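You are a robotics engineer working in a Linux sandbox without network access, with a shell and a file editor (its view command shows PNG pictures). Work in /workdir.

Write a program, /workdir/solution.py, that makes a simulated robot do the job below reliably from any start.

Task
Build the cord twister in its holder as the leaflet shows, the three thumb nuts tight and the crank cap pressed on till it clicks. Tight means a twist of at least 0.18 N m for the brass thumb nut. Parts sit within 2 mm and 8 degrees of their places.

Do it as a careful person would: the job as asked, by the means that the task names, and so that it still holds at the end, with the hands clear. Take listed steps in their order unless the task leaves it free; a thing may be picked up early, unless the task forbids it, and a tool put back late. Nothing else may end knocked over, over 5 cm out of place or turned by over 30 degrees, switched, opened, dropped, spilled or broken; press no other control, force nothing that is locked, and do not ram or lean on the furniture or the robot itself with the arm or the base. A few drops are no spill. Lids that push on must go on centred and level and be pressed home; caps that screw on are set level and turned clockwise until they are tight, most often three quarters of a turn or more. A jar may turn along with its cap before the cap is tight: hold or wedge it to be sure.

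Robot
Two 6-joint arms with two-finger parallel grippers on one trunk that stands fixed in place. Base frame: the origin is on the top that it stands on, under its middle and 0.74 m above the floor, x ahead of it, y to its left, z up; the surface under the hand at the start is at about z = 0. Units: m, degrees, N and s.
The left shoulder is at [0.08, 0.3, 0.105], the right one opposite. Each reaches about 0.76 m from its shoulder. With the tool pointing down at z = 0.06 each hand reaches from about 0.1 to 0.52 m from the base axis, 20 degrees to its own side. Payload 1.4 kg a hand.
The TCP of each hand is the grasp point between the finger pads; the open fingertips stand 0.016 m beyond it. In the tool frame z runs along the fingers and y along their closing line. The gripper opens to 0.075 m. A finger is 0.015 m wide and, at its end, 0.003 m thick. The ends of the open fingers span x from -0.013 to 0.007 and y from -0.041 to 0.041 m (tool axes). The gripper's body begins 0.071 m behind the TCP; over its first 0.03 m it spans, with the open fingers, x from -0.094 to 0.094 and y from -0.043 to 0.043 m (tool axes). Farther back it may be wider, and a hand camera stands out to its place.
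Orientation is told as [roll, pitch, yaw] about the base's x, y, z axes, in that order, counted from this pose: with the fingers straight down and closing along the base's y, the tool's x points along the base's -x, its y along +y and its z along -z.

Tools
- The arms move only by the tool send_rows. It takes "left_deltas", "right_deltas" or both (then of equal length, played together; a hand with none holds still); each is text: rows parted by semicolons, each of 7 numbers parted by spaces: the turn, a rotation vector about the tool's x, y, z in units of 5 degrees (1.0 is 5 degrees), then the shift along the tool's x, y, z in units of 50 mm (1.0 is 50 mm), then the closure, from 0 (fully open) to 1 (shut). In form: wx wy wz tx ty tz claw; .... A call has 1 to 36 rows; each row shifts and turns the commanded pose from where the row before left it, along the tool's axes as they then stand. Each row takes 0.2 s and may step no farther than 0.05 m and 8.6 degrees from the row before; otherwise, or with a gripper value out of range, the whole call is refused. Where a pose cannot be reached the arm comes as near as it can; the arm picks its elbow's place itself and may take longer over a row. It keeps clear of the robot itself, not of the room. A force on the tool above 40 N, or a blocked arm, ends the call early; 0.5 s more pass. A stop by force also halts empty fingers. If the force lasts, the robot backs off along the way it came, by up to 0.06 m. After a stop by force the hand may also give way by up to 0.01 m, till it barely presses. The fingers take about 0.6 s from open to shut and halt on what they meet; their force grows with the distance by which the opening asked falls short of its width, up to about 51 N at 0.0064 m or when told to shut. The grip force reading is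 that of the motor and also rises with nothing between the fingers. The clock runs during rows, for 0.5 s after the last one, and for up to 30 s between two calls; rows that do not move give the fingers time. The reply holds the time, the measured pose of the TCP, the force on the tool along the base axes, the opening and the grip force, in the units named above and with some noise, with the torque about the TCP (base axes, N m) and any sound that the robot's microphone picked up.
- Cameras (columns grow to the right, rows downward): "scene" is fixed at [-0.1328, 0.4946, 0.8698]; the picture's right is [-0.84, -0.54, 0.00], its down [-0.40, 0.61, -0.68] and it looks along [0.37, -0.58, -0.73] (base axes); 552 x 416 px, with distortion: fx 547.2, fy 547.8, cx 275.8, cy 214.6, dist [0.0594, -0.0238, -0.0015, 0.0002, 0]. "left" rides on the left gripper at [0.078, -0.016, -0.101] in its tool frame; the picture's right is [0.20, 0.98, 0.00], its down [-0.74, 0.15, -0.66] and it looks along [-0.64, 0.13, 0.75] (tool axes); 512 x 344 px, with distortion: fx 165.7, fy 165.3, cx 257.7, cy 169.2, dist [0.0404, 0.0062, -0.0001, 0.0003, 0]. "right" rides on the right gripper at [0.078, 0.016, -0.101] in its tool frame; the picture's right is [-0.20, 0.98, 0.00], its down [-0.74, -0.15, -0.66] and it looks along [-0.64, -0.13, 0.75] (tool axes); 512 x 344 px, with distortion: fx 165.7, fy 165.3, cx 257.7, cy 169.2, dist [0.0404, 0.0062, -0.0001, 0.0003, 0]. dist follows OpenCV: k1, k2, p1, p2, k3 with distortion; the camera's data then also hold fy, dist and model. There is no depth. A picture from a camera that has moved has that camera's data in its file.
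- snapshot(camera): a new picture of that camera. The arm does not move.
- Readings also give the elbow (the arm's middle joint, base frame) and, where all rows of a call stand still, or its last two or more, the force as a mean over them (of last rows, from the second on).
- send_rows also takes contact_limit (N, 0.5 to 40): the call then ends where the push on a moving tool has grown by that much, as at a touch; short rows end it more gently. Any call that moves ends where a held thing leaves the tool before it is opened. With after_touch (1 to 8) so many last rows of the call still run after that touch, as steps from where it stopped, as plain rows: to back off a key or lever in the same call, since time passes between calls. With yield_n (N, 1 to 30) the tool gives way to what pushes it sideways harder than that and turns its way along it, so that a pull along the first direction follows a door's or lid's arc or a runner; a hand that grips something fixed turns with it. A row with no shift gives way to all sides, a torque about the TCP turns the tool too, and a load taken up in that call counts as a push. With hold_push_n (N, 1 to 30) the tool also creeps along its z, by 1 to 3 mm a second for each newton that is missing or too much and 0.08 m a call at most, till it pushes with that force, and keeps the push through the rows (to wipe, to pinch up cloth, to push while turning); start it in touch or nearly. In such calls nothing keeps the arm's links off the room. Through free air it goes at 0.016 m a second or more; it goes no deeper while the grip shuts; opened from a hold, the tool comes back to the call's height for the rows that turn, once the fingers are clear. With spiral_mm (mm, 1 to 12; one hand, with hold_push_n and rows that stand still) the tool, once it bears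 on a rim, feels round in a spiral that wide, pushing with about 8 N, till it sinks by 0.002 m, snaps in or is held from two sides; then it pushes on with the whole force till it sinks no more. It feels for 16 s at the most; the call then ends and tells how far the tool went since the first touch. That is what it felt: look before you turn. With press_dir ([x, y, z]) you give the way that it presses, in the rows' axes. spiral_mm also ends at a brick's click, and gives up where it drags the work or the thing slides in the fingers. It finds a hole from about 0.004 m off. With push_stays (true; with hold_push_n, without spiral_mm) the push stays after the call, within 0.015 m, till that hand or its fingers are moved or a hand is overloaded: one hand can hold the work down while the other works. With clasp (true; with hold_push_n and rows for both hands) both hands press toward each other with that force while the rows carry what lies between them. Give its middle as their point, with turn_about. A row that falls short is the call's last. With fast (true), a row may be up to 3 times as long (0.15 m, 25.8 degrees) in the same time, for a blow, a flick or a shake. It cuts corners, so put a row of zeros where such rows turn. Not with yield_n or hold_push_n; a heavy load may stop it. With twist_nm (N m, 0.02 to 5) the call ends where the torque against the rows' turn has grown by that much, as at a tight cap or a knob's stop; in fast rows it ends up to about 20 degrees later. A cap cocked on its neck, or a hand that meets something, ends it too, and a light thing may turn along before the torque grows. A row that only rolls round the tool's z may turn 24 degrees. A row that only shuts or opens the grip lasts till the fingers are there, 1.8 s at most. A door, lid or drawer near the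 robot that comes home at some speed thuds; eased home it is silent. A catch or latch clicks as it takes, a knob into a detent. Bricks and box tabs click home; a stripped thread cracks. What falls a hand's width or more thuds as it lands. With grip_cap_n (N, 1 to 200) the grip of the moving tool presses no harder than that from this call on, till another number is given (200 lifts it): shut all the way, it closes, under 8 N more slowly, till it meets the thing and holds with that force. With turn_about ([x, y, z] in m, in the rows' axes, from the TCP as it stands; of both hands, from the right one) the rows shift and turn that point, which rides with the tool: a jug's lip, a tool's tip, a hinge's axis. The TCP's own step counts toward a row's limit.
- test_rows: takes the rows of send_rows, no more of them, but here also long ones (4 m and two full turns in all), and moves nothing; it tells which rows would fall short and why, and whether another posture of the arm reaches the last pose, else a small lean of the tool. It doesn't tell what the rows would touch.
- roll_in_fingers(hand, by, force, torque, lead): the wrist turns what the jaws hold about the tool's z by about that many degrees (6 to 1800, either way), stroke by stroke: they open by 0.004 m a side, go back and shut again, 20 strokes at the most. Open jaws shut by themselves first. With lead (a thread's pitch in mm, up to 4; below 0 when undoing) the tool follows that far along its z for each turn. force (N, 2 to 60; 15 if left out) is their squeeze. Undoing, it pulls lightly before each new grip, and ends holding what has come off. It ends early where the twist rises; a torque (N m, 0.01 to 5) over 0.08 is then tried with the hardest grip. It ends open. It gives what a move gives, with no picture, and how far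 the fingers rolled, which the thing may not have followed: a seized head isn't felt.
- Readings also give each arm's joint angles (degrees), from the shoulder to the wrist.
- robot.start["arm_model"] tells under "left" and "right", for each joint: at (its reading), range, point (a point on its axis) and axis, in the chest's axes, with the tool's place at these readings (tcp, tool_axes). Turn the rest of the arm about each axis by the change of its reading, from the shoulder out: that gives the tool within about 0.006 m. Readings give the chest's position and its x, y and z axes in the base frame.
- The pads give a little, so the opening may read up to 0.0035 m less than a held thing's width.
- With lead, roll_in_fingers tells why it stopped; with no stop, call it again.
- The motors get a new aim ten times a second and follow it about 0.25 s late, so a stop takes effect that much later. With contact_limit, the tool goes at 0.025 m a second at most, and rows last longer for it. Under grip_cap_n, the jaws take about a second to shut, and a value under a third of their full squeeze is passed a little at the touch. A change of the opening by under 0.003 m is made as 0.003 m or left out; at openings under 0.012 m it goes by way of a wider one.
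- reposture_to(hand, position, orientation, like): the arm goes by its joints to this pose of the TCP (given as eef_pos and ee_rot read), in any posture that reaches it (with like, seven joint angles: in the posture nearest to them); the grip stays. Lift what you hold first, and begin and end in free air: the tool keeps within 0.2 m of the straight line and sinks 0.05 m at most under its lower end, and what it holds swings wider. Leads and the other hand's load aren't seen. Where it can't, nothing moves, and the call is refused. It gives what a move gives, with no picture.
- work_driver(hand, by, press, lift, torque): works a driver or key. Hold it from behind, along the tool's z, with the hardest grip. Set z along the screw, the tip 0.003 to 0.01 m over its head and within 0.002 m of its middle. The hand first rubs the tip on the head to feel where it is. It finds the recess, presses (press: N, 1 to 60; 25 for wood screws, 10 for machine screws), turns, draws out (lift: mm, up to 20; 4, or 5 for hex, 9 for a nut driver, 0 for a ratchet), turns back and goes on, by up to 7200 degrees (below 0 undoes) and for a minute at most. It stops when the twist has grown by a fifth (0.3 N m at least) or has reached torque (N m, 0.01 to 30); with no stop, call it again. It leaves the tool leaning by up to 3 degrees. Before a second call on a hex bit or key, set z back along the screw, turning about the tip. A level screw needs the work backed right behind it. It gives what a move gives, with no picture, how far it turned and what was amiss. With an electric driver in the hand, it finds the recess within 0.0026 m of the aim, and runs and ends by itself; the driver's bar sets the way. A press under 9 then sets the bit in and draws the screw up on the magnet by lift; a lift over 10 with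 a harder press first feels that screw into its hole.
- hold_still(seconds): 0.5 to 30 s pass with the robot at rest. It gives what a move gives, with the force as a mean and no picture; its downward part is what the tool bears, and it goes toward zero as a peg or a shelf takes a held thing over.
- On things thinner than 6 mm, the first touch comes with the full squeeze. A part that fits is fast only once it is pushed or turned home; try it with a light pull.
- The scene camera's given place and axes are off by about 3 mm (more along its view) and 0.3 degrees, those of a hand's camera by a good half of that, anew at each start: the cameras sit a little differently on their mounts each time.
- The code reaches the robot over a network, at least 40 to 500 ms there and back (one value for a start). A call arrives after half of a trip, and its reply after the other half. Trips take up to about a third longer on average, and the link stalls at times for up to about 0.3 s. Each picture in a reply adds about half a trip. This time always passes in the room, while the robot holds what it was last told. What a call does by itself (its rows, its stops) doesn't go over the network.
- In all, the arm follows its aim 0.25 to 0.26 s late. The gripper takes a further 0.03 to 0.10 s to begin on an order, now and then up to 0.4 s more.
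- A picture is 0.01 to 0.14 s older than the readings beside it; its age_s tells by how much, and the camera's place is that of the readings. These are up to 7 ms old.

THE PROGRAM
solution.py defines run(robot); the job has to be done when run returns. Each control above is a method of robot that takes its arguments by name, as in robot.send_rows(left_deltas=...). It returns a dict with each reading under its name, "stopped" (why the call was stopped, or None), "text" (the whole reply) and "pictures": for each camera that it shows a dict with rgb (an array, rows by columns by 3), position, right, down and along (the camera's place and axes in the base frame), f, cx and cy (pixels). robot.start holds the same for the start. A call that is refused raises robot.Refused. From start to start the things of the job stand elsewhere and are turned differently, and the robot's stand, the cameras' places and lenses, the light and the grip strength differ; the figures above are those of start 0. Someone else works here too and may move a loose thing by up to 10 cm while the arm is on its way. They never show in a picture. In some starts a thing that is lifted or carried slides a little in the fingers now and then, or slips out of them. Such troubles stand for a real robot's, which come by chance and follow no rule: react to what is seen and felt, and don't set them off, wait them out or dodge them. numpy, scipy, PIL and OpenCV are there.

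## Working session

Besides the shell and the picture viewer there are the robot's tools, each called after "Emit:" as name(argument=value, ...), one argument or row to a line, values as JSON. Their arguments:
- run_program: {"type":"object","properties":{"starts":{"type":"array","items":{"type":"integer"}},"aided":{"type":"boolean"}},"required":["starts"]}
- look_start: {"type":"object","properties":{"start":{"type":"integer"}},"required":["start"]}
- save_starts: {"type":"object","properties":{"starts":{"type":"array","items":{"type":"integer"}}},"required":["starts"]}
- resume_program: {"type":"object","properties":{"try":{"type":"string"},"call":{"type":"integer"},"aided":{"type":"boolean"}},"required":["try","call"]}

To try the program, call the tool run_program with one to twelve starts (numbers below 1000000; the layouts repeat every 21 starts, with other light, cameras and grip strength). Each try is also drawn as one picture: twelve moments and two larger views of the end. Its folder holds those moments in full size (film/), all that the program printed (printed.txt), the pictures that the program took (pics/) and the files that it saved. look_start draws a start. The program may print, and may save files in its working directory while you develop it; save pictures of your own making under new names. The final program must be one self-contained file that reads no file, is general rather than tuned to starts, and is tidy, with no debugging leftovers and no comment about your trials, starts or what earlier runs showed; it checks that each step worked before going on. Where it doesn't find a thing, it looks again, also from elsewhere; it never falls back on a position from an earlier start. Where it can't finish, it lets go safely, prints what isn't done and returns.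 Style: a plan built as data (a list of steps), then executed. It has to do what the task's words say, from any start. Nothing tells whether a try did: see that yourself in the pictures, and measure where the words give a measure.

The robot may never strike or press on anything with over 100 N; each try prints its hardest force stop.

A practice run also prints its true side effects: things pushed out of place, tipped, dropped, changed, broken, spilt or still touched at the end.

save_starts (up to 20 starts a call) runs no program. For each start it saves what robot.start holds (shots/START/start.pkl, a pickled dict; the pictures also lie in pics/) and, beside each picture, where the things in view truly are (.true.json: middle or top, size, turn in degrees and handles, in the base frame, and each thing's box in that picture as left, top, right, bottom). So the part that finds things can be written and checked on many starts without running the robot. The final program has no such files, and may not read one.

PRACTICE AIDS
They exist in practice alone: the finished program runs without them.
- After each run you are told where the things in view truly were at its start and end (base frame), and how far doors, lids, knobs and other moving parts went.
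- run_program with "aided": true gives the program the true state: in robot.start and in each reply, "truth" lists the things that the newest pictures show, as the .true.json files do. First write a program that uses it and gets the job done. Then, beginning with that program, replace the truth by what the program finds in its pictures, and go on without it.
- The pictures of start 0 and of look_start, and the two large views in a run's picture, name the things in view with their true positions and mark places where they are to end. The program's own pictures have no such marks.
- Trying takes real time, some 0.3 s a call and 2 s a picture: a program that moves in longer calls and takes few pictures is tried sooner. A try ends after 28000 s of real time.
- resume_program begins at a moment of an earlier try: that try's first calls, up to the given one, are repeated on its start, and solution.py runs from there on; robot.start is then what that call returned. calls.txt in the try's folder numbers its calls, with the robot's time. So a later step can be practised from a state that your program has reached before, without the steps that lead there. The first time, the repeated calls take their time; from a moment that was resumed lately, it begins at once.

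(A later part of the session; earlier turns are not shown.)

```bash
cd /workdir; cat src/a_geom.py src/b_camera.py src/d_shapes.py src/g_paddle.py src/h_parts.py
```

```text
import functools
import math
from dataclasses import dataclass, field, replace

import cv2
import numpy as np
import scipy.sparse.csgraph
from scipy import ndimage, sparse, spatial
from scipy.spatial.transform import Rotation

cv2.setNumThreads(1)

# ---------------------------------------------------------------- geometry

MM = 0.001
DEG = math.pi / 180
EX, EY, UP = np.eye(3)
TOOL_DOWN = np.diag([-1.0, 1.0, -1.0])


def norm(v):
    return np.linalg.norm(v, axis=-1)


def unit(v):
    v = np.asarray(v, float)
    return v / np.maximum(norm(v), 1e-12)[..., None]


def dot(a, b):
    return (a * b).sum(-1)


def wrap(angle, period=2 * math.pi):
    return (angle + period / 2) % period - period / 2


def heading(angle):
    angle = np.asarray(angle, float)
    return np.stack([np.cos(angle), np.sin(angle), 0 * angle], -1)


def angle_between(a, b):
    return np.arccos(np.clip(dot(unit(a), unit(b)), -1, 1))


def turn(rotvec):
    return Rotation.from_rotvec(np.array(rotvec, float)).as_matrix()


def turn_vector(matrix):
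    return Rotation.from_matrix(matrix).as_rotvec()


def axis_turn(axis, angle):
    """Rotation matrices about the x, y or z axis (0, 1, 2) for any array of angles."""
    c, s = np.cos(angle), np.sin(angle)
    i, j = (axis + 1) % 3, (axis + 2) % 3
    m = np.zeros(np.shape(angle) + (3, 3))
    m[..., axis, axis] = 1
    m[..., i, i] = m[..., j, j] = c
    m[..., j, i], m[..., i, j] = s, -s
    return m


def shortest_turn(a, b):
    """The smallest rotation that takes direction a to direction b."""
    axis = np.cross(a, b)
    if norm(axis) < 1e-9:
        axis = np.cross(a, EX if abs(a[0]) < 0.9 else EY)
    return turn(unit(axis) * angle_between(a, b))


def pose(rotation=None, position=(0, 0, 0)):
    """Homogeneous 4 x 4 matrices from rotations and positions."""
    rotation = np.eye(3) if rotation is None else np.asarray(rotation)
    position = np.asarray(position, float)
    m = np.zeros(np.broadcast_shapes(rotation.shape[:-2], position.shape[:-1]) + (4, 4))
    m[..., :3, :3], m[..., :3, 3], m[..., 3, 3] = rotation, position, 1
    return m


def inverse(m):
    back = np.swapaxes(m[..., :3, :3], -1, -2)
    return pose(back, -(back @ m[..., :3, 3:])[..., 0])


def place(m, points):
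    """Points of a body carried to one or many poses."""
    points = np.asarray(points, float)
    if points.ndim == 1:
        return m[..., :3, :3] @ points + m[..., :3, 3]
    return points @ np.swapaxes(m[..., :3, :3], -1, -2) + m[..., None, :3, 3]


def shifted(m, shift):
    return pose(m[..., :3, :3], m[..., :3, 3] + shift)


def nudged(m, step):
    """A pose shifted by step[:3] and turned about its own origin by step[3:], in base axes."""
    return pose(turn(step[3:]) @ m[:3, :3], m[:3, 3] + step[:3])


def difference(a, b):
    """The step that nudges pose b into pose a."""
    rotation = a[..., :3, :3] @ np.swapaxes(b[..., :3, :3], -1, -2)
    return np.concatenate([a[..., :3, 3] - b[..., :3, 3], turn_vector(rotation)], -1)


def turned_about(m, point, rotvec):
    rotation = turn(rotvec)
    return pose(rotation, point - rotation @ point) @ m


def flat_pose(x, y, yaw, z=0.0):
    return pose(axis_turn(2, yaw), (x, y, z))


def yaw_of(m):
    return math.atan2(m[1, 0], m[0, 0])


def tool_rotation(azimuth, lean, bank=0.0):
    """Fingers down with the camera behind them, leaning forward along the azimuth, then sideways."""
    return axis_turn(2, azimuth) @ axis_turn(0, bank) @ axis_turn(1, -np.asarray(lean)) @ TOOL_DOWN


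# ---------------------------------------------------------------- kinematics

BASE_X, BASE_Y = 0.06, 0.3
SHOULDER = np.array([0.02, 0.0, 0.105])
UPPER_ARM = 0.264
FOREARM = np.array([0.245, 0.0, 0.06])
WRIST = 0.074
WRIST_TO_TCP = np.array([0.044, 0.0, 0.1663])
LINK_MASSES = (1.5, 1.0, 0.47, 0.4, 0.7)


def chain(q):
    """Tool pose and joint centres (shoulder, elbow, wrist pitch, wrist cross) over the arm's foot."""
    q = np.asarray(q, float)
    swing = axis_turn(2, q[..., 0])
    upper = swing @ axis_turn(1, q[..., 1])
    fore = upper @ axis_turn(1, q[..., 2] - math.pi / 2)
    wrist = fore @ axis_turn(1, q[..., 3] - math.pi / 2)
    hand = wrist @ axis_turn(0, q[..., 4]) @ axis_turn(2, q[..., 5]) @ TOOL_DOWN
    shoulder = swing @ SHOULDER
    elbow = shoulder + upper[..., 2] * UPPER_ARM
    pitch = elbow + fore @ FOREARM
    cross = pitch - wrist[..., 2] * WRIST
    return pose(hand, cross + hand @ WRIST_TO_TCP), np.stack([shoulder, elbow, pitch, cross], -2)


def solve_chain(tool):
    """Joint angles, elbow up, for tool poses over the arm's foot; NaN out of reach."""
    cross = place(tool, -WRIST_TO_TCP)
    q1 = np.arctan2(cross[..., 1], cross[..., 0])
    m = axis_turn(2, -q1) @ tool[..., :3, :3] @ TOOL_DOWN
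    slope = np.arctan2(m[..., 0, 2], m[..., 2, 2])
    q5 = -np.arcsin(np.clip(m[..., 1, 2], -1, 1))
    q6 = np.arctan2(m[..., 1, 0], m[..., 1, 1])
    out = np.hypot(cross[..., 0], cross[..., 1]) + WRIST * np.sin(slope) - SHOULDER[0]
    high = cross[..., 2] + WRIST * np.cos(slope) - SHOULDER[2]
    fore = norm(FOREARM)
    with np.errstate(invalid="ignore"):
        bend = np.arccos((out ** 2 + high ** 2 - UPPER_ARM ** 2 - fore ** 2) / (2 * UPPER_ARM * fore))
    q2 = np.arctan2(out, high) - np.arctan2(fore * np.sin(bend), UPPER_ARM + fore * np.cos(bend))
    q3 = bend + math.atan2(FOREARM[2], FOREARM[0])
    return np.stack([q1, q2, q3, slope + math.pi - q2 - q3, q5, q6], -1)


def joint_axes(q):
    """A point on each joint's axis, the axes, and the tool pose."""
    tool, centres = chain(q)
    level = heading(q[..., 0] + math.pi / 2)
    across = unit(np.cross(level, centres[..., 2, :] - centres[..., 3, :]))
    axes = np.stack([UP + 0 * level, level, level, level, across, -tool[..., :3, 2]], -2)
    points = np.concatenate([0 * centres[..., :1, :], centres, centres[..., 3:, :]], -2)
    return points, axes, tool


def gravity_torques(q):
    points, axes, tool = joint_axes(np.asarray(q, float))
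    p = np.moveaxis(points, -2, 0)
    middles = [(p[1] + p[2]) / 2, (p[2] + p[3]) / 2, (p[3] + p[4]) / 2, p[4], place(tool, (-0.035, 0, -0.11))]
    torques = np.zeros(np.shape(q))
    for link, (mass, middle) in enumerate(zip(LINK_MASSES, middles)):
        moment = dot(axes, np.cross(middle[..., None, :] - points, -9.81 * mass * UP))
        torques[..., :link + 2] += moment[..., :link + 2]
    return torques


# ---------------------------------------------------------------- pictures

class View:
    """One picture, its lens and the best estimate of where it was taken from."""

    def __init__(self, picture, arm=None):
        self.rgb = np.ascontiguousarray(picture["rgb"])
        self.focal = np.array([picture["f"], picture.get("fy", picture["f"])], float)
        self.middle = np.array([picture["cx"], picture["cy"]], float)
        self.dist = np.array(picture.get("dist", np.zeros(5)), float)
        self.size = np.array(self.rgb.shape[1::-1])
        self.pose, self.arm, self.arm_solids = np.eye(4), arm, np.zeros((0, 16))
        self.open = np.ones(self.rgb.shape[:2], bool)

    def white(self):
        """The colour of a well lit grey thing in this picture."""
        return self.arm.tint * np.percentile(self.rgb[::3, ::3, 1][self.open[::3, ::3]], 75)

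    @property
    def eye(self):
        return self.pose[:3, 3]

    def blocks(self, solids):
        """Solids that may hide things in this picture: the given ones, and the arms as they then stood."""
        return np.concatenate([solids, self.arm_solids])

    def local(self, points):
        return (np.asarray(points, float) - self.eye) @ self.pose[:3, :3]

    def project(self, points):
        c = self.local(points)
        depth = np.maximum(c[..., 2], 1e-4)
        x, y = np.clip(c[..., 0] / depth, -3, 3), np.clip(c[..., 1] / depth, -3, 3)
        k1, k2, p1, p2, k3 = self.dist
        r = x * x + y * y
        gain = 1 + np.minimum(r, 4 if k2 >= 0 else 1) * (k1 + np.minimum(r, 4 if k2 >= 0 else 1) * (k2 + r * k3))
        u = x * gain + 2 * p1 * x * y + p2 * (r + 2 * x * x)
        v = y * gain + p1 * (r + 2 * y * y) + 2 * p2 * x * y
        return np.stack([u, v], -1) * self.focal + self.middle

    def slopes(self, pixels):
        """Undistorted x/z and y/z of pixels."""
        pixels = np.asarray(pixels, float)
        lens = np.array([[self.focal[0], 0, self.middle[0]], [0, self.focal[1], self.middle[1]], [0, 0, 1]])
        stop = (cv2.TERM_CRITERIA_COUNT, 12, 0)
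        flat = cv2.undistortPointsIter(pixels.reshape(-1, 1, 2), lens, self.dist, None, None, stop)
        return flat.reshape(pixels.shape)

    def rays(self, pixels):
        slopes = self.slopes(pixels)
        return unit(np.concatenate([slopes, np.ones_like(slopes[..., :1])], -1) @ self.pose[:3, :3].T)

    def on_level(self, pixels, height):
        rays = self.rays(pixels)
        return self.eye + rays * (height - self.eye[2]) / rays[..., 2:]

    def shows(self, pixels, margin=2):
        """Whether pixels lie in the picture and off the hand's own fingers."""
        inside = ((pixels >= margin) & (pixels <= self.size - 1 - margin)).all(-1)
        at = np.clip(np.rint(pixels).astype(int), 0, self.size - 1)
        return inside & self.open[at[..., 1], at[..., 0]]

    def gradient(self, points):
        """How the pixels of points move as the points do: (n, 2, 3)."""
        moved = self.project(points[:, None] + 1e-5 * np.eye(4, 3))
        return (moved[:, :3] - moved[:, 3:]).transpose(0, 2, 1) / 1e-5


def sample(image, pixels):
    """Image values at an array of pixels."""
    flat = np.asarray(pixels, np.float32).reshape(-1, 2)
    if not len(flat):
        return np.zeros(pixels.shape[:-1] + image.shape[2:], np.float32)
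    grid = np.resize(flat, (-(-len(flat) // 256), 256, 2))
    values = cv2.remap(image, grid, None, cv2.INTER_LINEAR, borderMode=cv2.BORDER_REPLICATE).astype(np.float32)
    return values.reshape((-1,) + image.shape[2:])[:len(flat)].reshape(pixels.shape[:-1] + image.shape[2:])


def level_grid(x_range, y_range, step, height=0.0):
    x, y = np.meshgrid(np.arange(*x_range, step), np.arange(*y_range, step), indexing="ij")
    return np.stack([x, y, np.full_like(x, height)], -1)


def edge_equations(view, points, tangents, tolerance, favour):
    """Looks across each model edge point for the picture's edge.

    favour gives, for the colours on both sides of a place, how much that looks like the edge sought. The result is
    weighted equations, rows @ (shift of each point) = misses, and for each point how well an edge lies on it.
    """
    pixels, slope = view.project(points), view.gradient(points)
    along = unit(np.einsum("nab,nb->na", slope, tangents))
    normals = np.stack([-along[:, 1], along[:, 0]], 1)
    reach = max(1.5, 2.5 * tolerance)
    steps = np.arange(-2 * math.ceil(reach) - 4, 2 * math.ceil(reach) + 5) * 0.5
    lines = pixels[:, None] + steps[:, None] * normals[:, None] + np.array([-0.8, 0, 0.8])[:, None, None, None] * along[:, None]
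    profile = sample(view.rgb, lines).mean(0)
    strength = norm(profile[:, 4:] - profile[:, :-4] + profile[:, 3:-1] - profile[:, 1:-3])
    peaks = (strength[:, 1:-1] >= strength[:, :-2]) & (strength[:, 1:-1] > strength[:, 2:])
    merit = peaks * favour(profile[:, :-6], profile[:, 6:])
    best = (merit * np.sqrt(strength[:, 1:-1]) * np.exp(-0.5 * (steps[3:-3] / reach) ** 2)).argmax(1)
    rows = np.arange(len(points))
    before, top, after = (strength[rows, best + k] for k in range(3))
    offsets = steps[3 + best] + 0.25 * np.clip((before - after) / np.minimum(before - 2 * top + after, -1e-6), -1, 1)
    clear = view.shows(pixels + offsets[:, None] * normals)
    support = clear * merit[rows, best] * np.clip((top - 8) / 25, 0, 1) / (1 + (offsets / tolerance / 1.5) ** 2)
    weight = np.sqrt(support / (1 + (offsets / tolerance / 1.5) ** 2)) / 0.5
    return np.einsum("na,nab->nb", normals, slope) * weight[:, None], offsets * weight, support


def darkening(left, right):
    return np.clip((left - right)[..., :2].sum(-1) / 20, 0, 1)


def circle(radius, count, middle=(0, 0, 0)):
    """Points and counter-clockwise tangents of a level circle."""
    angles = (np.arange(count) + 0.5) * 2 * math.pi / count
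    return np.asarray(middle) + radius * heading(angles), heading(angles + math.pi / 2)


def polyline(corners, spacing):
    """Points and tangents along straight pieces."""
    points, tangents = [], []
    for a, b in zip(np.asarray(corners, float), np.asarray(corners, float)[1:]):
        count = max(1, round(norm(b - a) / spacing))
        points.append(a + (np.arange(count)[:, None] + 0.5) / count * (b - a))
        tangents.append(np.tile(unit(b - a), (count, 1)))
    return np.concatenate(points), np.concatenate(tangents)


def joined(pieces):
    return tuple(np.concatenate(column) for column in zip(*pieces))


# ---------------------------------------------------------------- keeping clear of things

WORLD = np.eye(4)


def block(frame, x, y, z, radius=0):
    """A solid given by its ranges (mm) in a frame, grown sideways by a radius."""
    ranges = np.array([x, y, z], float) * MM
    back = inverse(frame @ pose(position=ranges.mean(1)))
    return np.concatenate([back[:3].ravel(), np.ptp(ranges, axis=1) / 2, [radius * MM]])


def post(frame, radius, z, at=(0, 0)):
    return block(frame, [at[0]] * 2, [at[1]] * 2, z, radius)


def rod(a, b, radius):
    return post(pose(shortest_turn(UP, b - a), a), radius, (-radius / 2, norm(b - a) / MM + radius / 2))


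def solid_depth(solids, local):
    x, y, z = (np.abs(local[k]) - solids[..., 12 + k] for k in range(3))
    side = np.sqrt(np.maximum(x, 0) ** 2 + np.maximum(y, 0) ** 2) + np.minimum(np.maximum(x, y), 0) - solids[..., 15]
    return np.sqrt(np.maximum(side, 0) ** 2 + np.maximum(z, 0) ** 2) + np.minimum(np.maximum(side, z), 0)


def signed_distance(solids, points):
    """Distances of points (..., 3) from each of the solids; negative inside."""
    solids, points = np.reshape(solids, (-1, 16)).astype(np.float32), np.asarray(points, np.float32)
    flat = points.reshape(-1, 3)
    local = [flat @ solids[:, 4 * k:4 * k + 3].T + solids[:, 4 * k + 3] for k in range(3)]
    return solid_depth(solids, local).reshape(points.shape[:-1] + (len(solids),))


class Cloud:
    """Points on a moving body, each with the room that it wants around it."""

    FAR = 0.03

    def __init__(self, points, pads=0.0):
        rows = np.c_[points, np.broadcast_to(pads, len(points))]
        rows = np.resize(rows, (32 * -(-len(rows) // 32), 4))
        rows = rows[spatial.cKDTree(rows[:, :3], leafsize=4).indices].reshape(32, -1, 4).astype(np.float32)
        self.points, self.pads = rows[..., :3], rows[..., 3]
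        nearest = norm(self.points - self.points.mean(1, keepdims=True)).argmin(1)
        self.middles = self.points[np.arange(32), nearest]
        self.radii = (norm(self.points - self.middles[:, None]) + self.pads).max(1)

    def clearance(self, poses, solids):
< truncated lines 377-416 >
        pieces += [(frustum(a, b), step) for a, b, step in zip(levels, levels[1:], (4, 4, 6, 8, 12, 14))]
    for x, y, z in (((-98, 12), (-46, 46), (-92, -60)), ((-76, -12), (-32, 32), (-205, -92)),
                    ((58, 96), (16 * sign - 20, 16 * sign + 20), (-124, -84)), ((-12, 70), (-12, 20), (-135, -100))):
        pieces.append((frustum((z[0], x, y), (z[1], x, y)), 16))
    return pieces


@functools.lru_cache(maxsize=None)
def hand_cloud(opening_mm, sign):
    skins = [(skin(corners, step), (step - 4) * 0.4 * MM) for corners, step in hand_pieces(opening_mm * MM, sign)]
    return Cloud(*joined([(points, np.full(len(points), pad)) for points, pad in skins]))


def cover_up(view, outlines, margin):
    """Marks the pixels behind convex point sets as showing nothing of the table."""
    mask = np.zeros(view.open.shape, np.uint8)
    for points in outlines:
        ahead = points[view.local(points)[:, 2] > 0.012]
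        if len(ahead) > 2:
            cv2.fillConvexPoly(mask, cv2.convexHull(np.rint(view.project(ahead)).astype(np.int32)), 1)
    view.open &= cv2.dilate(mask, np.ones((2 * margin + 1,) * 2, np.uint8)) == 0


def first_hits(solids, eye, points):
    """Where the sight lines to points first enter each solid: 0 at the eye, 1 at the point, else infinite."""
    solids = np.reshape(solids, (-1, 16))
    frames, radius = solids[:, :12].reshape(-1, 3, 4), solids[:, 15]
    start = frames[:, :, :3] @ eye + frames[:, :, 3]
    way = ((points - eye) @ frames[:, :, :3].reshape(-1, 3).T).reshape(len(points), len(solids), 3) + 1e-12
    spread = (solids[:, 12:15] + radius[:, None] * (1, 1, 0)) / np.abs(way)
    enter, leave = (-start / way - spread).max(-1), (-start / way + spread).min(-1)
    square = dot(way[..., :2], way[..., :2])
    middle = -dot(start[:, :2], way[..., :2]) / square
    outer = norm(solids[:, 12:14]) + radius
    half = np.sqrt(np.maximum(middle ** 2 - (dot(start[:, :2], start[:, :2]) - outer ** 2) / square, 0))
    enter, leave = np.maximum(enter, middle - half), np.minimum(leave, middle + half)
    return np.where((enter < leave) & (enter > 0), enter, np.inf)


def in_sight(solids, eye, points, depth=0.3 * MM):
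    """Whether no solid lies more than a small depth before the points."""
    return (1 - first_hits(solids, eye, points).min(1, initial=np.inf)) * norm(points - eye) < depth


def hand_solids(tool, opening, sign):
    ranges = [np.stack([corners.min((0, 1, 2)), corners.max((0, 1, 2))], 1) for corners, _ in hand_pieces(opening, sign)]
    return [block(tool, *(sides / MM)) for sides in ranges]


def segment_gap(points, a, b):
    """Distances of points (n, k, 3) from segments (n, 3)."""
    way, offset = (b - a)[:, None], points - a[:, None]
    return norm(offset - way * np.clip(dot(offset, way) / dot(way, way), 0, 1)[..., None])


def carried(solids, frames):
    """Solids of a body, carried to one or many poses."""
    moved = solids[:, :12].reshape(-1, 3, 4) @ inverse(frames)[..., None, :, :]
    moved = moved.reshape(moved.shape[:-2] + (12,))
    return np.concatenate([moved, np.broadcast_to(solids[:, 12:], moved.shape[:-1] + (4,))], -1)


def floor_height(solids, points):
    """The height of the highest solid over or under each point."""
    eye = np.array([0.3, 0, 100.0])
    return eye[2] * (1 - first_hits(solids, eye, points * (1, 1, 0)).min(1).clip(0, 1))


# ---------------------------------------------------------------- the paddle and its holder

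DECK, DECK_RADIUS = 59, 68
BUSH_HOLES = 36 * heading(np.radians([0, 120, -120]))[:, :2]
STUDS = 52 * heading(np.radians([60, -60, 180]))[:, :2]
RACK_SPOTS = np.array([(15, 167, 44), (15, 222, 44)])
DECK_HOLES = [(at, 6) for at in BUSH_HOLES] + [((0, 0), 4.2)]


def mosaic(views, grid, channel):
    """The mean of a colour measure over the views that show each point of a grid."""
    total, count = np.zeros(grid.shape[:-1]), np.zeros(grid.shape[:-1])
    for view in views:
        pixels = view.project(grid)
        weight = view.shows(pixels) * (view.local(grid)[..., 2] > 0) / norm(grid - view.eye) ** 4
        total += weight * channel(sample(view.rgb, pixels))
        count += weight
    return (total / np.maximum(count, 1e-9)).astype(np.float32)


def find_paddle(views):
    """The paddle's frame, found as a light wooden disc with holes; and how well it matches."""
    step = 3 * MM
    patch = level_grid((-27 * step, 27.5 * step), (-27 * step, 27.5 * step), step) / MM
    best = -1, None
    for height in np.arange(DECK - 18, DECK + 19, 6) * MM:
        grid = level_grid((0.14, 0.56), (-0.5, 0.3), step, height)
        wood = mosaic(views, grid, lambda image: image[..., 0] - image[..., 2])
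        for yaw in np.radians(np.arange(-28, 29, 4)):
            at = (patch @ axis_turn(2, yaw))[..., :2]
            light = np.maximum(np.clip((DECK_RADIUS - norm(at)) / 4 + 0.5, 0, 1), (at[..., 0] < 0) & (np.abs(at[..., 1]) < 15))
            holes = sum(np.clip((radius - norm(at - middle)) / 4 + 0.5, 0, 1) for middle, radius in DECK_HOLES)
            match = cv2.matchTemplate(wood, (light - 2 * holes).astype(np.float32), cv2.TM_CCOEFF_NORMED)
            i, j = np.unravel_index(match.argmax(), match.shape)
            if match[i, j] > best[0]:
                best = match[i, j], flat_pose(*grid[i + 27, j + 27, :2], yaw, height - DECK * MM)
    return best[1], best[0]


def paddle_solids(frame):
    return ([post(frame, DECK_RADIUS, (50, DECK)), block(frame, (-130, -60), (-15, 15), (50, DECK))]
            + [post(frame, 3, (DECK, 106), at) for at in STUDS])


def holder_solids(frame):
    legs = [block(frame @ flat_pose(0, 0, angle), (58, 79), (-9.5, 9.5), (10, 56)) for angle in np.radians([60, -60, 150, -150])]
    return legs + [block(frame, (-125, 90), (-85, 85), (0, 10)), block(frame, (-122, -100), (-26, 26), (10, DECK))]


def rack_solids(frame):
    return [block(frame, (-120, 145), (115, 275), (0, 4)), block(frame, (-120, -65), (115, 275), (0, 14)),
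            block(frame, (-10, 40), (115, 275), (0, 44)), block(frame, (88, 132), (173, 217), (0, 14))]


def tray_solids(frame):
    return [block(frame, (-120, 165), (-275, -115), (0, 8))] + [post(frame, 2.5, (8, 20), (-45, y)) for y in (-140, -195, -250)]


def room_solids(frame):
    """The table, the robot's own stand, the leaflets and the neighbouring kit."""
    leaflets = frame @ pose(axis_turn(1, 29 * DEG), (0.18, 0, 0))
    feet = [solid for y in (300, -300) for solid in (post(WORLD, 48, (0, 140), (60, y)), block(WORLD, (22, 98), (y - 102, y + 102), (0, 8)))]
    return feet + [block(WORLD, (-200, 900), (-900, 900), (-100, 0)), post(WORLD, 40, (0, 900)), post(WORLD, 65, (0, 45)),
                   block(leaflets, (0, 100), (-295, 228), (0, 400)), block(leaflets, (0, 100), (410, 900), (0, 400)),
                   block(frame, (-120, 160), (360, 460), (0, 8)), block(frame, (-120, 160), (367, 455), (0, 30)),
                   block(frame, (-110, 165), (476, 900), (0, 60)), block(frame, (-100, 150), (500, 900), (0, 170)),
                   block(frame, (-130, 300), (-900, -375), (0, 35)), block(frame, (170, 300), (-900, -400), (0, 400))]


def paddle_edges(frame):
    """Points and tangents of the edges of the paddle's top; the wood lies to their left."""
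    rim = circle(DECK_RADIUS * MM, 90, (0, 0, DECK * MM))
    pieces = [[column[rim[0][:, 0] > -64 * MM] for column in rim]]
    for at, radius in DECK_HOLES:
        points, tangents = circle(radius * MM, 16, np.array([*at, DECK - 0.3]) * MM)
        pieces.append((points, -tangents))
    for side in (1, -1):
        pieces.append(polyline(np.array([(-72, 15 * side, DECK), (-112, 15 * side, DECK)])[::side] * MM, 5 * MM))
    points, tangents = joined(pieces)
    return place(frame, points), tangents @ frame[:3, :3].T


def paddle_equations(view, frame, solids, tolerance):
    """Equations for a nudge of the view that puts the paddle's edges where the picture shows them."""
    points, tangents = paddle_edges(frame)
    seen = in_sight(solids, view.eye, points) & (view.local(points)[:, 2] > 0.03) & (norm(points - view.eye) < 0.36)
    seen &= view.shows(view.project(points))
    rows, misses, _ = edge_equations(view, points[seen], tangents[seen], tolerance, darkening)
    return np.c_[-rows, np.cross(rows, points[seen] - view.eye)], misses


# ---------------------------------------------------------------- the parts

BRASS, BLACK, CREAM, RED, GREEN, BROWN, STEEL = range(7)
HOLE = -2


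@dataclass(frozen=True)
class Piece:
    """A cylinder or, without a radius, a box of one colour; mm in the part's frame, z up as built."""

    colour: int
    z: tuple
    radius: float = 0
    x: tuple = (0, 0)
    y: tuple = (0, 0)
    teeth: int = 0

    def solid(self, frame):
        return block(frame, self.x, self.y, self.z, self.radius)

    @property
    def bulk(self):
        """The piece as it looks: a gear's outline lies within its tips."""
        return replace(self, radius=self.radius - 1.5) if self.teeth else self

    def edges(self, spacing):
        if self.radius:
            count = max(12, round(2 * math.pi * self.radius / spacing))
            return joined([circle(self.radius * MM, count, np.array([self.x[0], self.y[0], z]) * MM) for z in self.z])
        ring = [(self.x[i], self.y[j]) for i, j in ((0, 0), (1, 0), (1, 1), (0, 1), (0, 0))]
        lines = [[(*xy, z) for xy in ring] for z in self.z] + [[(*xy, z) for z in self.z] for xy in ring[1:]]
        return joined([polyline(np.array(line) * MM, spacing * MM) for line in lines])

    def flanks(self, eye):
        """The two straight lines that bound a cylinder as seen from an eye."""
        middle = np.array([self.x[0], self.y[0], 0]) * MM
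        way = eye - middle
        angles = math.atan2(way[1], way[0]) + np.array([-1, 1]) * math.acos(min(1, self.radius * MM / norm(way[:2])))
        heights = np.arange(self.z[0] + 1, self.z[1] - 0.5, 2.0) * MM
        points = (middle + self.radius * MM * heading(angles)[:, None] + heights[:, None] * UP).reshape(-1, 3)
        return points, 0 * points + UP


@dataclass(frozen=True)
class Grip:
    """An upright stretch of a part that fingers can pinch (mm); a flat one only along the part's y."""

    width: float
    z: tuple
    x: float = 0
    flat: bool = False
    dislike: float = 0
    lean: float = None


@dataclass(eq=False)
class Kind:
    """A kind of part: its pieces, its holes as (z, radius, x, y) on the end faces, and where to hold it."""

    name: str
    count: int
    pieces: tuple
    holes: tuple = ()
    grips: tuple = ()
    rests: tuple = (0, 90, 90, 90)
    either_way_up: bool = False
    round: bool = True

    def __post_init__(self):
        self.height = max(piece.z[1] for piece in self.pieces) * MM
        self.middle = self.height / 2 * UP
        self.colours = np.array([piece.colour for piece in self.pieces])
        self.lead = self.pieces[0]
        own = [piece for piece in self.pieces if piece.colour == self.lead.colour]
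        self.heart = np.average([(piece.x[0], piece.y[0], np.mean(piece.z)) for piece in own], 0,
                                [piece.radius * np.ptp(piece.z) for piece in own]) * MM
        self.bulk = np.array([piece.bulk.solid(WORLD) for piece in self.pieces])
        self.rims = joined([piece.bulk.edges(2 + piece.radius / 16) for piece in self.pieces])
        self.mouths = [circle(radius * MM, 12, np.array([x, y, z]) * MM) for z, radius, x, y in self.holes]
        levels = [replace(piece, z=(z, z)) for piece in self.pieces for z in np.linspace(*piece.z, 2 + int(np.ptp(piece.z) / 6))]
        self.points = np.unique(np.concatenate([level.edges(3 + level.radius / 16)[0] for level in levels]), axis=0)
        self.size = norm(self.points - self.middle).max()

    def solids(self, frame):
        return [piece.solid(frame) for piece in self.pieces]

    def colour_along(self, eye, points):
        """The colour met on the way from an eye through points, all in the part's frame; -1 past the part."""
        hits = first_hits(self.bulk, eye, points)
        return np.where(np.isfinite(hits.min(1)), self.colours[hits.argmin(1)], -1)

    def outline(self, eye):
        """The edges in sight of an eye: points, tangents, and the colours to their left and right."""
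        points, tangents = joined([self.rims] + [piece.bulk.flanks(eye) for piece in self.pieces if piece.radius])
        seen = in_sight(self.bulk, eye, points)
        points, tangents = points[seen], tangents[seen]
        aside = 0.4 * MM * unit(np.cross(points - eye, tangents))
        sides = self.colour_along(eye, np.concatenate([points - aside, points + aside])).reshape(2, -1).T
        edges = [(points, tangents, sides)]
        for points, tangents in self.mouths:
            upward = points[0, 2] > 0
            if unit(eye - points[0])[2] * (1 if upward else -1) > 0.35:
                seen = in_sight(self.bulk, eye, points)
                edges.append((points[seen], tangents[seen] * (-1 if upward else 1), np.tile((self.colours[0], HOLE), (seen.sum(), 1))))
        return joined(edges)


BUSH = Kind("brass bush", 3, (Piece(BRASS, (8, 16.5), 8.3), Piece(BRASS, (0, 8), 5.6)),
            ((16.5, 3.2, 0, 0), (0, 3.2, 0, 0)), (Grip(17, (8, 16.5)),))
PINION = Kind("pinion spindle", 3, (Piece(CREAM, (36, 45.5), 14, teeth=12), Piece(CREAM, (45.5, 54.7), 6.6), Piece(STEEL, (0, 36), 2.8)),
              (), (Grip(28, (36, 45.5)), Grip(13.5, (45.5, 54.7), dislike=0.5)), (90,))
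DRIVE = Kind("drive gear", 1, (Piece(RED, (17, 26.3), 26, teeth=24), Piece(RED, (26.3, 36), 7.3), Piece(RED, (8, 17), 7.3),
                               Piece(STEEL, (0, 8), 4), Piece(STEEL, (36, 59), 4.9), Piece(STEEL, (59, 70), 4.2), Piece(STEEL, (70, 80), 2.9)),
             (), (Grip(10, (36, 59)),), (37,))
SPACER = Kind("spacer", 3, (Piece(BLACK, (0, 27.8), 6.8),), ((27.8, 3.3, 0, 0), (0, 3.3, 0, 0)), (Grip(14, (8, 28)),), either_way_up=True)
COVER = Kind("gear cover", 1, (Piece(GREEN, (0, 5), 64), Piece(GREEN, (5, 19), 10.8)),
             ((19, 5.2, 0, 0), *((5, 3.4, *at) for at in STUDS)), (Grip(22, (5, 19), lean=-7.5),), (0,), round=False)
NUT = Kind("brass thumb nut", 3, (Piece(BRASS, (4, 14), 12.7), Piece(BRASS, (0, 4), 6.8)),
           ((14, 3.2, 0, 0), (0, 3.2, 0, 0)), (Grip(26, (4, 14)),))
CRANK = Kind("crank", 1, (Piece(BROWN, (12, 39.5), 7.5, (47, 47)), Piece(STEEL, (0, 12), x=(-9, 55.8), y=(-8.8, 8.8))), ((12, 4, 0, 0),),
             (Grip(18, (0, 12), 14, flat=True), Grip(18, (0, 12), 24, flat=True, dislike=0.3), Grip(15, (14, 39), 47, dislike=6)), (0,), round=False)
CAP = Kind("crank cap", 1, (Piece(BLACK, (0, 12.3), 7.9),), ((0, 3.1, 0, 0),), (Grip(16, (0, 12.3)),))
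KINDS = (BUSH, PINION, DRIVE, SPACER, COVER, NUT, CRANK, CAP)


@dataclass(eq=False)
class Part:
    kind: Kind
    frame: np.ndarray
    seated: bool = False

    @property
    def solids(self):
        return self.kind.solids(self.frame)

    @property
    def heart(self):
        return place(self.frame, self.kind.heart)
```

```bash
cd /workdir; sed -n 50,100p src/d_shapes.py; cat src/e_arm.py
```

```text
    def clearance(self, poses, solids):
        """The least distance to the solids at each pose, up to FAR."""
        poses, solids = np.reshape(poses, (-1, 4, 4)).astype(np.float32), np.reshape(solids, (-1, 16)).astype(np.float32)
        least = np.full(len(poses), self.FAR)
        for first in range(0, len(poses), 64):
            some = poses[first:first + 64]
            rough = signed_distance(solids, place(some, self.middles))
            bound = rough.min((1, 2), initial=self.FAR)
            which, group, solid = np.nonzero(rough - self.radii[:, None] < bound[:, None, None])
            frames = solids[solid, :12].reshape(-1, 3, 4) @ some[which]
            local = frames[..., :3] @ self.points[group].transpose(0, 2, 1) + frames[..., 3:]
            fine = solid_depth(solids[solid, None], local.transpose(1, 0, 2)) - self.pads[group]
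            np.minimum.at(least, first + which, fine.min(1, initial=self.FAR))
        return least


def frustum(first, second):
    """Corners (2, 2, 2, 3) between two level rectangles, each given as z, x range and y range in mm."""
    return np.array([[[(x, y, z) for y in ys] for x in xs] for z, xs, ys in (first, second)], float) * MM


def skin(corners, spacing):
    """Points on the faces of a frustum."""
    counts = [2 + int(norm(np.diff(corners, axis=k)).max() / (spacing * MM)) for k in range(3)]
    blends = [np.linspace((1, 0), (0, 1), count) for count in counts]
    points = np.einsum("ia,jb,kc,abcx->ijkx", *blends, corners)
    outer = np.ones(counts, bool)
    outer[1:-1, 1:-1, 1:-1] = False
    return points[outer]


FINGER = ((16, -6.5, 7.5, 2.5), (-1, -17.5, 8, 4.5), (-12, -27, 8, 6.5), (-29, -37, 8, 13),
          (-41, -52, 8.5, 18), (-53, -96, 9, 24), (-70, -96, 9, 26))
OPEN = 0.075


def hand_pieces(opening, sign):
    """The hand as frustums in the tool frame, each with its sampling step (mm)."""
    half, pieces = opening / 2 / MM, []
    for side in (1, -1):
        levels = [(z, (back, front), (side * half, side * (half + thick))) for z, back, front, thick in FINGER]
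        pieces += [(frustum(a, b), step) for a, b, step in zip(levels, levels[1:], (4, 4, 6, 8, 12, 14))]
    for x, y, z in (((-98, 12), (-46, 46), (-92, -60)), ((-76, -12), (-32, 32), (-205, -92)),
                    ((58, 96), (16 * sign - 20, 16 * sign + 20), (-124, -84)), ((-12, 70), (-12, 20), (-135, -100))):
        pieces.append((frustum((z[0], x, y), (z[1], x, y)), 16))
    return pieces


@functools.lru_cache(maxsize=None)
def hand_cloud(opening_mm, sign):


# ---------------------------------------------------------------- moving an arm

class Trouble(Exception):
    """Something went otherwise than planned; the step may be tried again."""


ROW_SHIFT, ROW_TURN = 0.05, 5 * DEG
STIFFNESS = np.array([80.0, 80, 80, 10, 10, 10])


def between(a, b, shift=0.01, angle=4 * DEG):
    """Poses on the straight way from a to b, without a."""
    step = difference(b, a)
    count = max(1, math.ceil(norm(step[:3]) / shift), math.ceil(norm(step[3:]) / angle))
    return np.array([nudged(a, step * (k + 1) / count) for k in range(count)])


def joint_steps(a, b, angle=3 * DEG):
    return np.linspace(a, b, 2 + int(np.abs(b - a).max() / angle))[1:]


class Arm(Body):
    """An arm's readings, the pose it was last told to take, and its basic moves."""

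    def __init__(self, robot, side):
        super().__init__(side, robot.start)
        self.limits[2, 0] = 25 * DEG
        self.robot, self.claw, self.trim = robot, 0.0, np.zeros(3)
        self.random = np.random.default_rng(1)
        self.note(robot.start)
        self.command = self.read

    def note(self, reply):
        self.read = self.read_pose(reply)
        self.q = self.told_joints(self.read)
        self.opening = reply[self.side + "_opening"]
        self.force = np.array(reply[self.side + "_ft_force"])
        self.reply = reply

    @property
    def tool(self):
        return self.true_pose(self.q)

    def play(self, told_poses, **options):
        """Sends poses, in the terms of the readings, as rows. Gives why it stopped early, if it did."""
        for first in range(0, len(told_poses), 36):
            rows = []
            for told in told_poses[first:first + 36]:
                step = inverse(self.command) @ told
                rows.append([*turn_vector(step[:3, :3]) / ROW_TURN, *step[:3, 3] / ROW_SHIFT, self.claw])
                self.command = told
            text = ";".join(" ".join(f"{value:.5f}" for value in row) for row in rows)
            self.note(self.robot.send_rows(**{self.side + "_deltas": text}, **options))
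            if self.reply["stopped"] or "out of reach" in self.reply["text"]:
                self.command = self.read
                return self.reply["stopped"] or "out of reach"
        return None

    def move(self, told_poses):
        stopped = self.play(told_poses)
        if stopped:
            raise Trouble(f"the {self.side} arm was stopped: {stopped}")

    def follow(self, corners, solids=None, load=None, rest=0):
        """Moves through joint positions, the slower the nearer things are, since the arm cuts corners."""
        told = [self.command]
        for a, b in zip([self.told_joints(self.command), *corners], corners):
            q = joint_steps(a, b, 0.25 * DEG)
            room = np.full(len(q), Cloud.FAR) if solids is None else np.repeat(self.clearance(q[::8], solids, load=load), 8)
            paces = np.maximum(ndimage.minimum_filter1d(room, 33) / Cloud.FAR, 0.55) ** 2
            fine = self.told_pose(q)
            for here, beyond, pace in zip(fine, fine[1:], paces):
                step = difference(beyond, told[-1])
                if norm(step[:3]) > 0.042 * pace or norm(step[3:]) > 8 * DEG * math.sqrt(pace):
                    told.append(here)
            told.append(fine[-1])
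        self.move(told[1:] + told[-1:] * rest)
        self.trim = np.zeros(3)

    def travel(self, goal, solids, load=None, rest=0):
        self.follow(self.route(goal, solids, load), solids, load, rest)

    def aim(self, tool, push=(0, 0, 0), point=(0, 0, 0), twist=0.0):
        """The pose to ask for so that the soft joints rest at a true pose while a point of the tool pushes and twists."""
        q = self.joints(shifted(tool, self.trim))
        points, axes, told = joint_axes(q)
        q = q + dot(axes, np.cross(place(told, point) - points, push) + twist * UP) / STIFFNESS
        if self.slack(q) < 0:
            raise Trouble(f"out of the {self.side} arm's reach")
        return self.told_pose(q)

    def glide(self, tool, stride=8 * MM, rest=0, **load):
        """Moves straight to a true pose."""
        goal = self.aim(tool, **load)
        self.move([*between(self.command, goal, stride), *[goal] * rest])

    def settle(self, tool, within=0.8 * MM, point=(0, 0, 0), tries=3):
        """Moves to a true pose and makes up for the joints' friction until a point of the tool is there."""
        self.glide(tool, rest=1)
        for _ in range(tries):
            miss = place(tool, point) - place(self.tool, point)
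            if norm(miss) < within:
                break
            self.trim = self.trim + 0.7 * miss
            self.glide(tool)

    def set_jaws(self, opening, **options):
        self.claw = 1 - min(opening, OPEN) / OPEN
        return self.play([self.command], **options)

    def look(self):
        view = View(self.robot.snapshot(camera=self.side)["pictures"][self.side], self)
        view.q, view.pose = self.q, self.mount
        cover_up(view, [skin(corners, 10) for corners, _ in hand_pieces(self.opening, self.sign)[:-2]], 4)
        view.pose = self.camera(self.q)
        return view

    def solids(self):
        tool, (shoulder, elbow, pitch, cross) = self.true_chain(self.q)
        return hand_solids(tool, self.opening, self.sign) + [rod(shoulder, elbow, 50), rod(elbow, pitch, 50), rod(pitch, cross, 45)]

    def clearance(self, q, solids, opening=None, load=None):
        """The room around the arm, its hand and a load (a cloud in the tool frame) at joint positions."""
        q = np.reshape(q, (-1, 6))
        tool, centres = self.true_chain(q)
        hand = hand_cloud(round((self.opening if opening is None else opening) / MM), self.sign)
        shares = np.linspace(0, 1, 7)[:, None]
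        links = np.concatenate([centres[:, k, None] * (1 - shares) + centres[:, k + 1, None] * shares for k in (1, 2)], 1)
        own = segment_gap(place(tool, hand.middles), centres[:, 0], centres[:, 1]) - hand.radii - 0.03
        own = np.where(own > 0, own + 12 * MM, own)
        room = [hand.clearance(tool, solids), signed_distance(solids, links).min((1, 2), initial=1) - 0.045, own.min(1, initial=1)]
        return np.min(room + ([load.clearance(tool, solids)] if load else []), 0)

    def effort(self, q, start=None):
        return norm((q - (self.q if start is None else start)) * (1.5, 1.5, 1.5, 1, 1, 0.6))

    def route(self, goal, solids, load=None):
        """Joint positions to pass on a clear way to a goal: straight if possible, else lifted or round about."""
        ends = np.array([self.q, goal])
        end_room = self.clearance(ends, solids, load=load)

        def clear(q):
            wanted = np.minimum(margin, (end_room - MM + 2.5 * margin * self.effort(q[:, None], ends)).min(1))
            return self.clearance(q, solids, load=load) >= wanted

        lift = np.array([0, -1, 0, 0, 0, 0]) * DEG
        raised = self.joints(shifted(self.true_pose(ends)[:, None], np.array([[20], [45], [80]]) * MM * UP))
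        lifted = np.concatenate([*raised, *(ends[:, None] + np.array([[6], [13], [22], [35]]) * lift)])
        for count, margin in ((0, 26 * MM), (50, 22 * MM), (50, 14 * MM), (200, 9 * MM)):
            draw = self.random.uniform(0, 1, (2, count, 1))
            stops = np.r_[lifted, ends[0] + (ends[1] - ends[0]) * draw[0] + 45 * lift * draw[1] + self.random.normal(0, 16 * DEG, (count, 6))]
            stops = stops[self.slack(stops) > DEG]
            stops = np.r_[ends, stops[clear(stops)]]
            costs, known = self.effort(stops[:, None], stops) ** (1 + count / 300) + 0.1, set()
            for _ in range(30 + count):
                before, way = sparse.csgraph.dijkstra(costs, indices=1, return_predecessors=True)[1], [0]
                while before[way[-1]] >= 0:
                    way.append(before[way[-1]])
                for a, b in set(zip(way, way[1:])) - known:
                    q = joint_steps(stops[a], stops[b], 2 * DEG)
                    if not all(clear(q[k::3]).all() for k in range(min(3, len(q)))):
                        costs[a, b] = costs[b, a] = 0
                        break
                    known.add((a, b))
                else:
                    if len(way) > 1:
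                        return stops[way[1:]]
                    break
        raise Trouble(f"no clear way for the {self.side} arm")

    def viewpoints(self, target, distances, elevations, count=4000):
        """Reachable joint positions from which the camera shows a point, clear of the fingers; and the eyes."""
        draw = self.random.uniform
        back = (axis_turn(2, draw(0, 2 * math.pi, count)) @ axis_turn(1, math.pi / 2 - np.radians(draw(*elevations, count))))
        off_middle = axis_turn(0, np.radians(draw(-30, -17, count))) @ axis_turn(1, np.radians(draw(-15, 15, count)))
        rotation = back @ TOOL_DOWN @ axis_turn(2, draw(0, 2 * math.pi, count)) @ off_middle
        eyes = target + back[:, :, 2] * draw(*distances, (count, 1))
        q = self.joints(pose(rotation, eyes) @ inverse(self.mount))
        reached = self.slack(q) > 4 * DEG
        return q[reached], eyes[reached]
```

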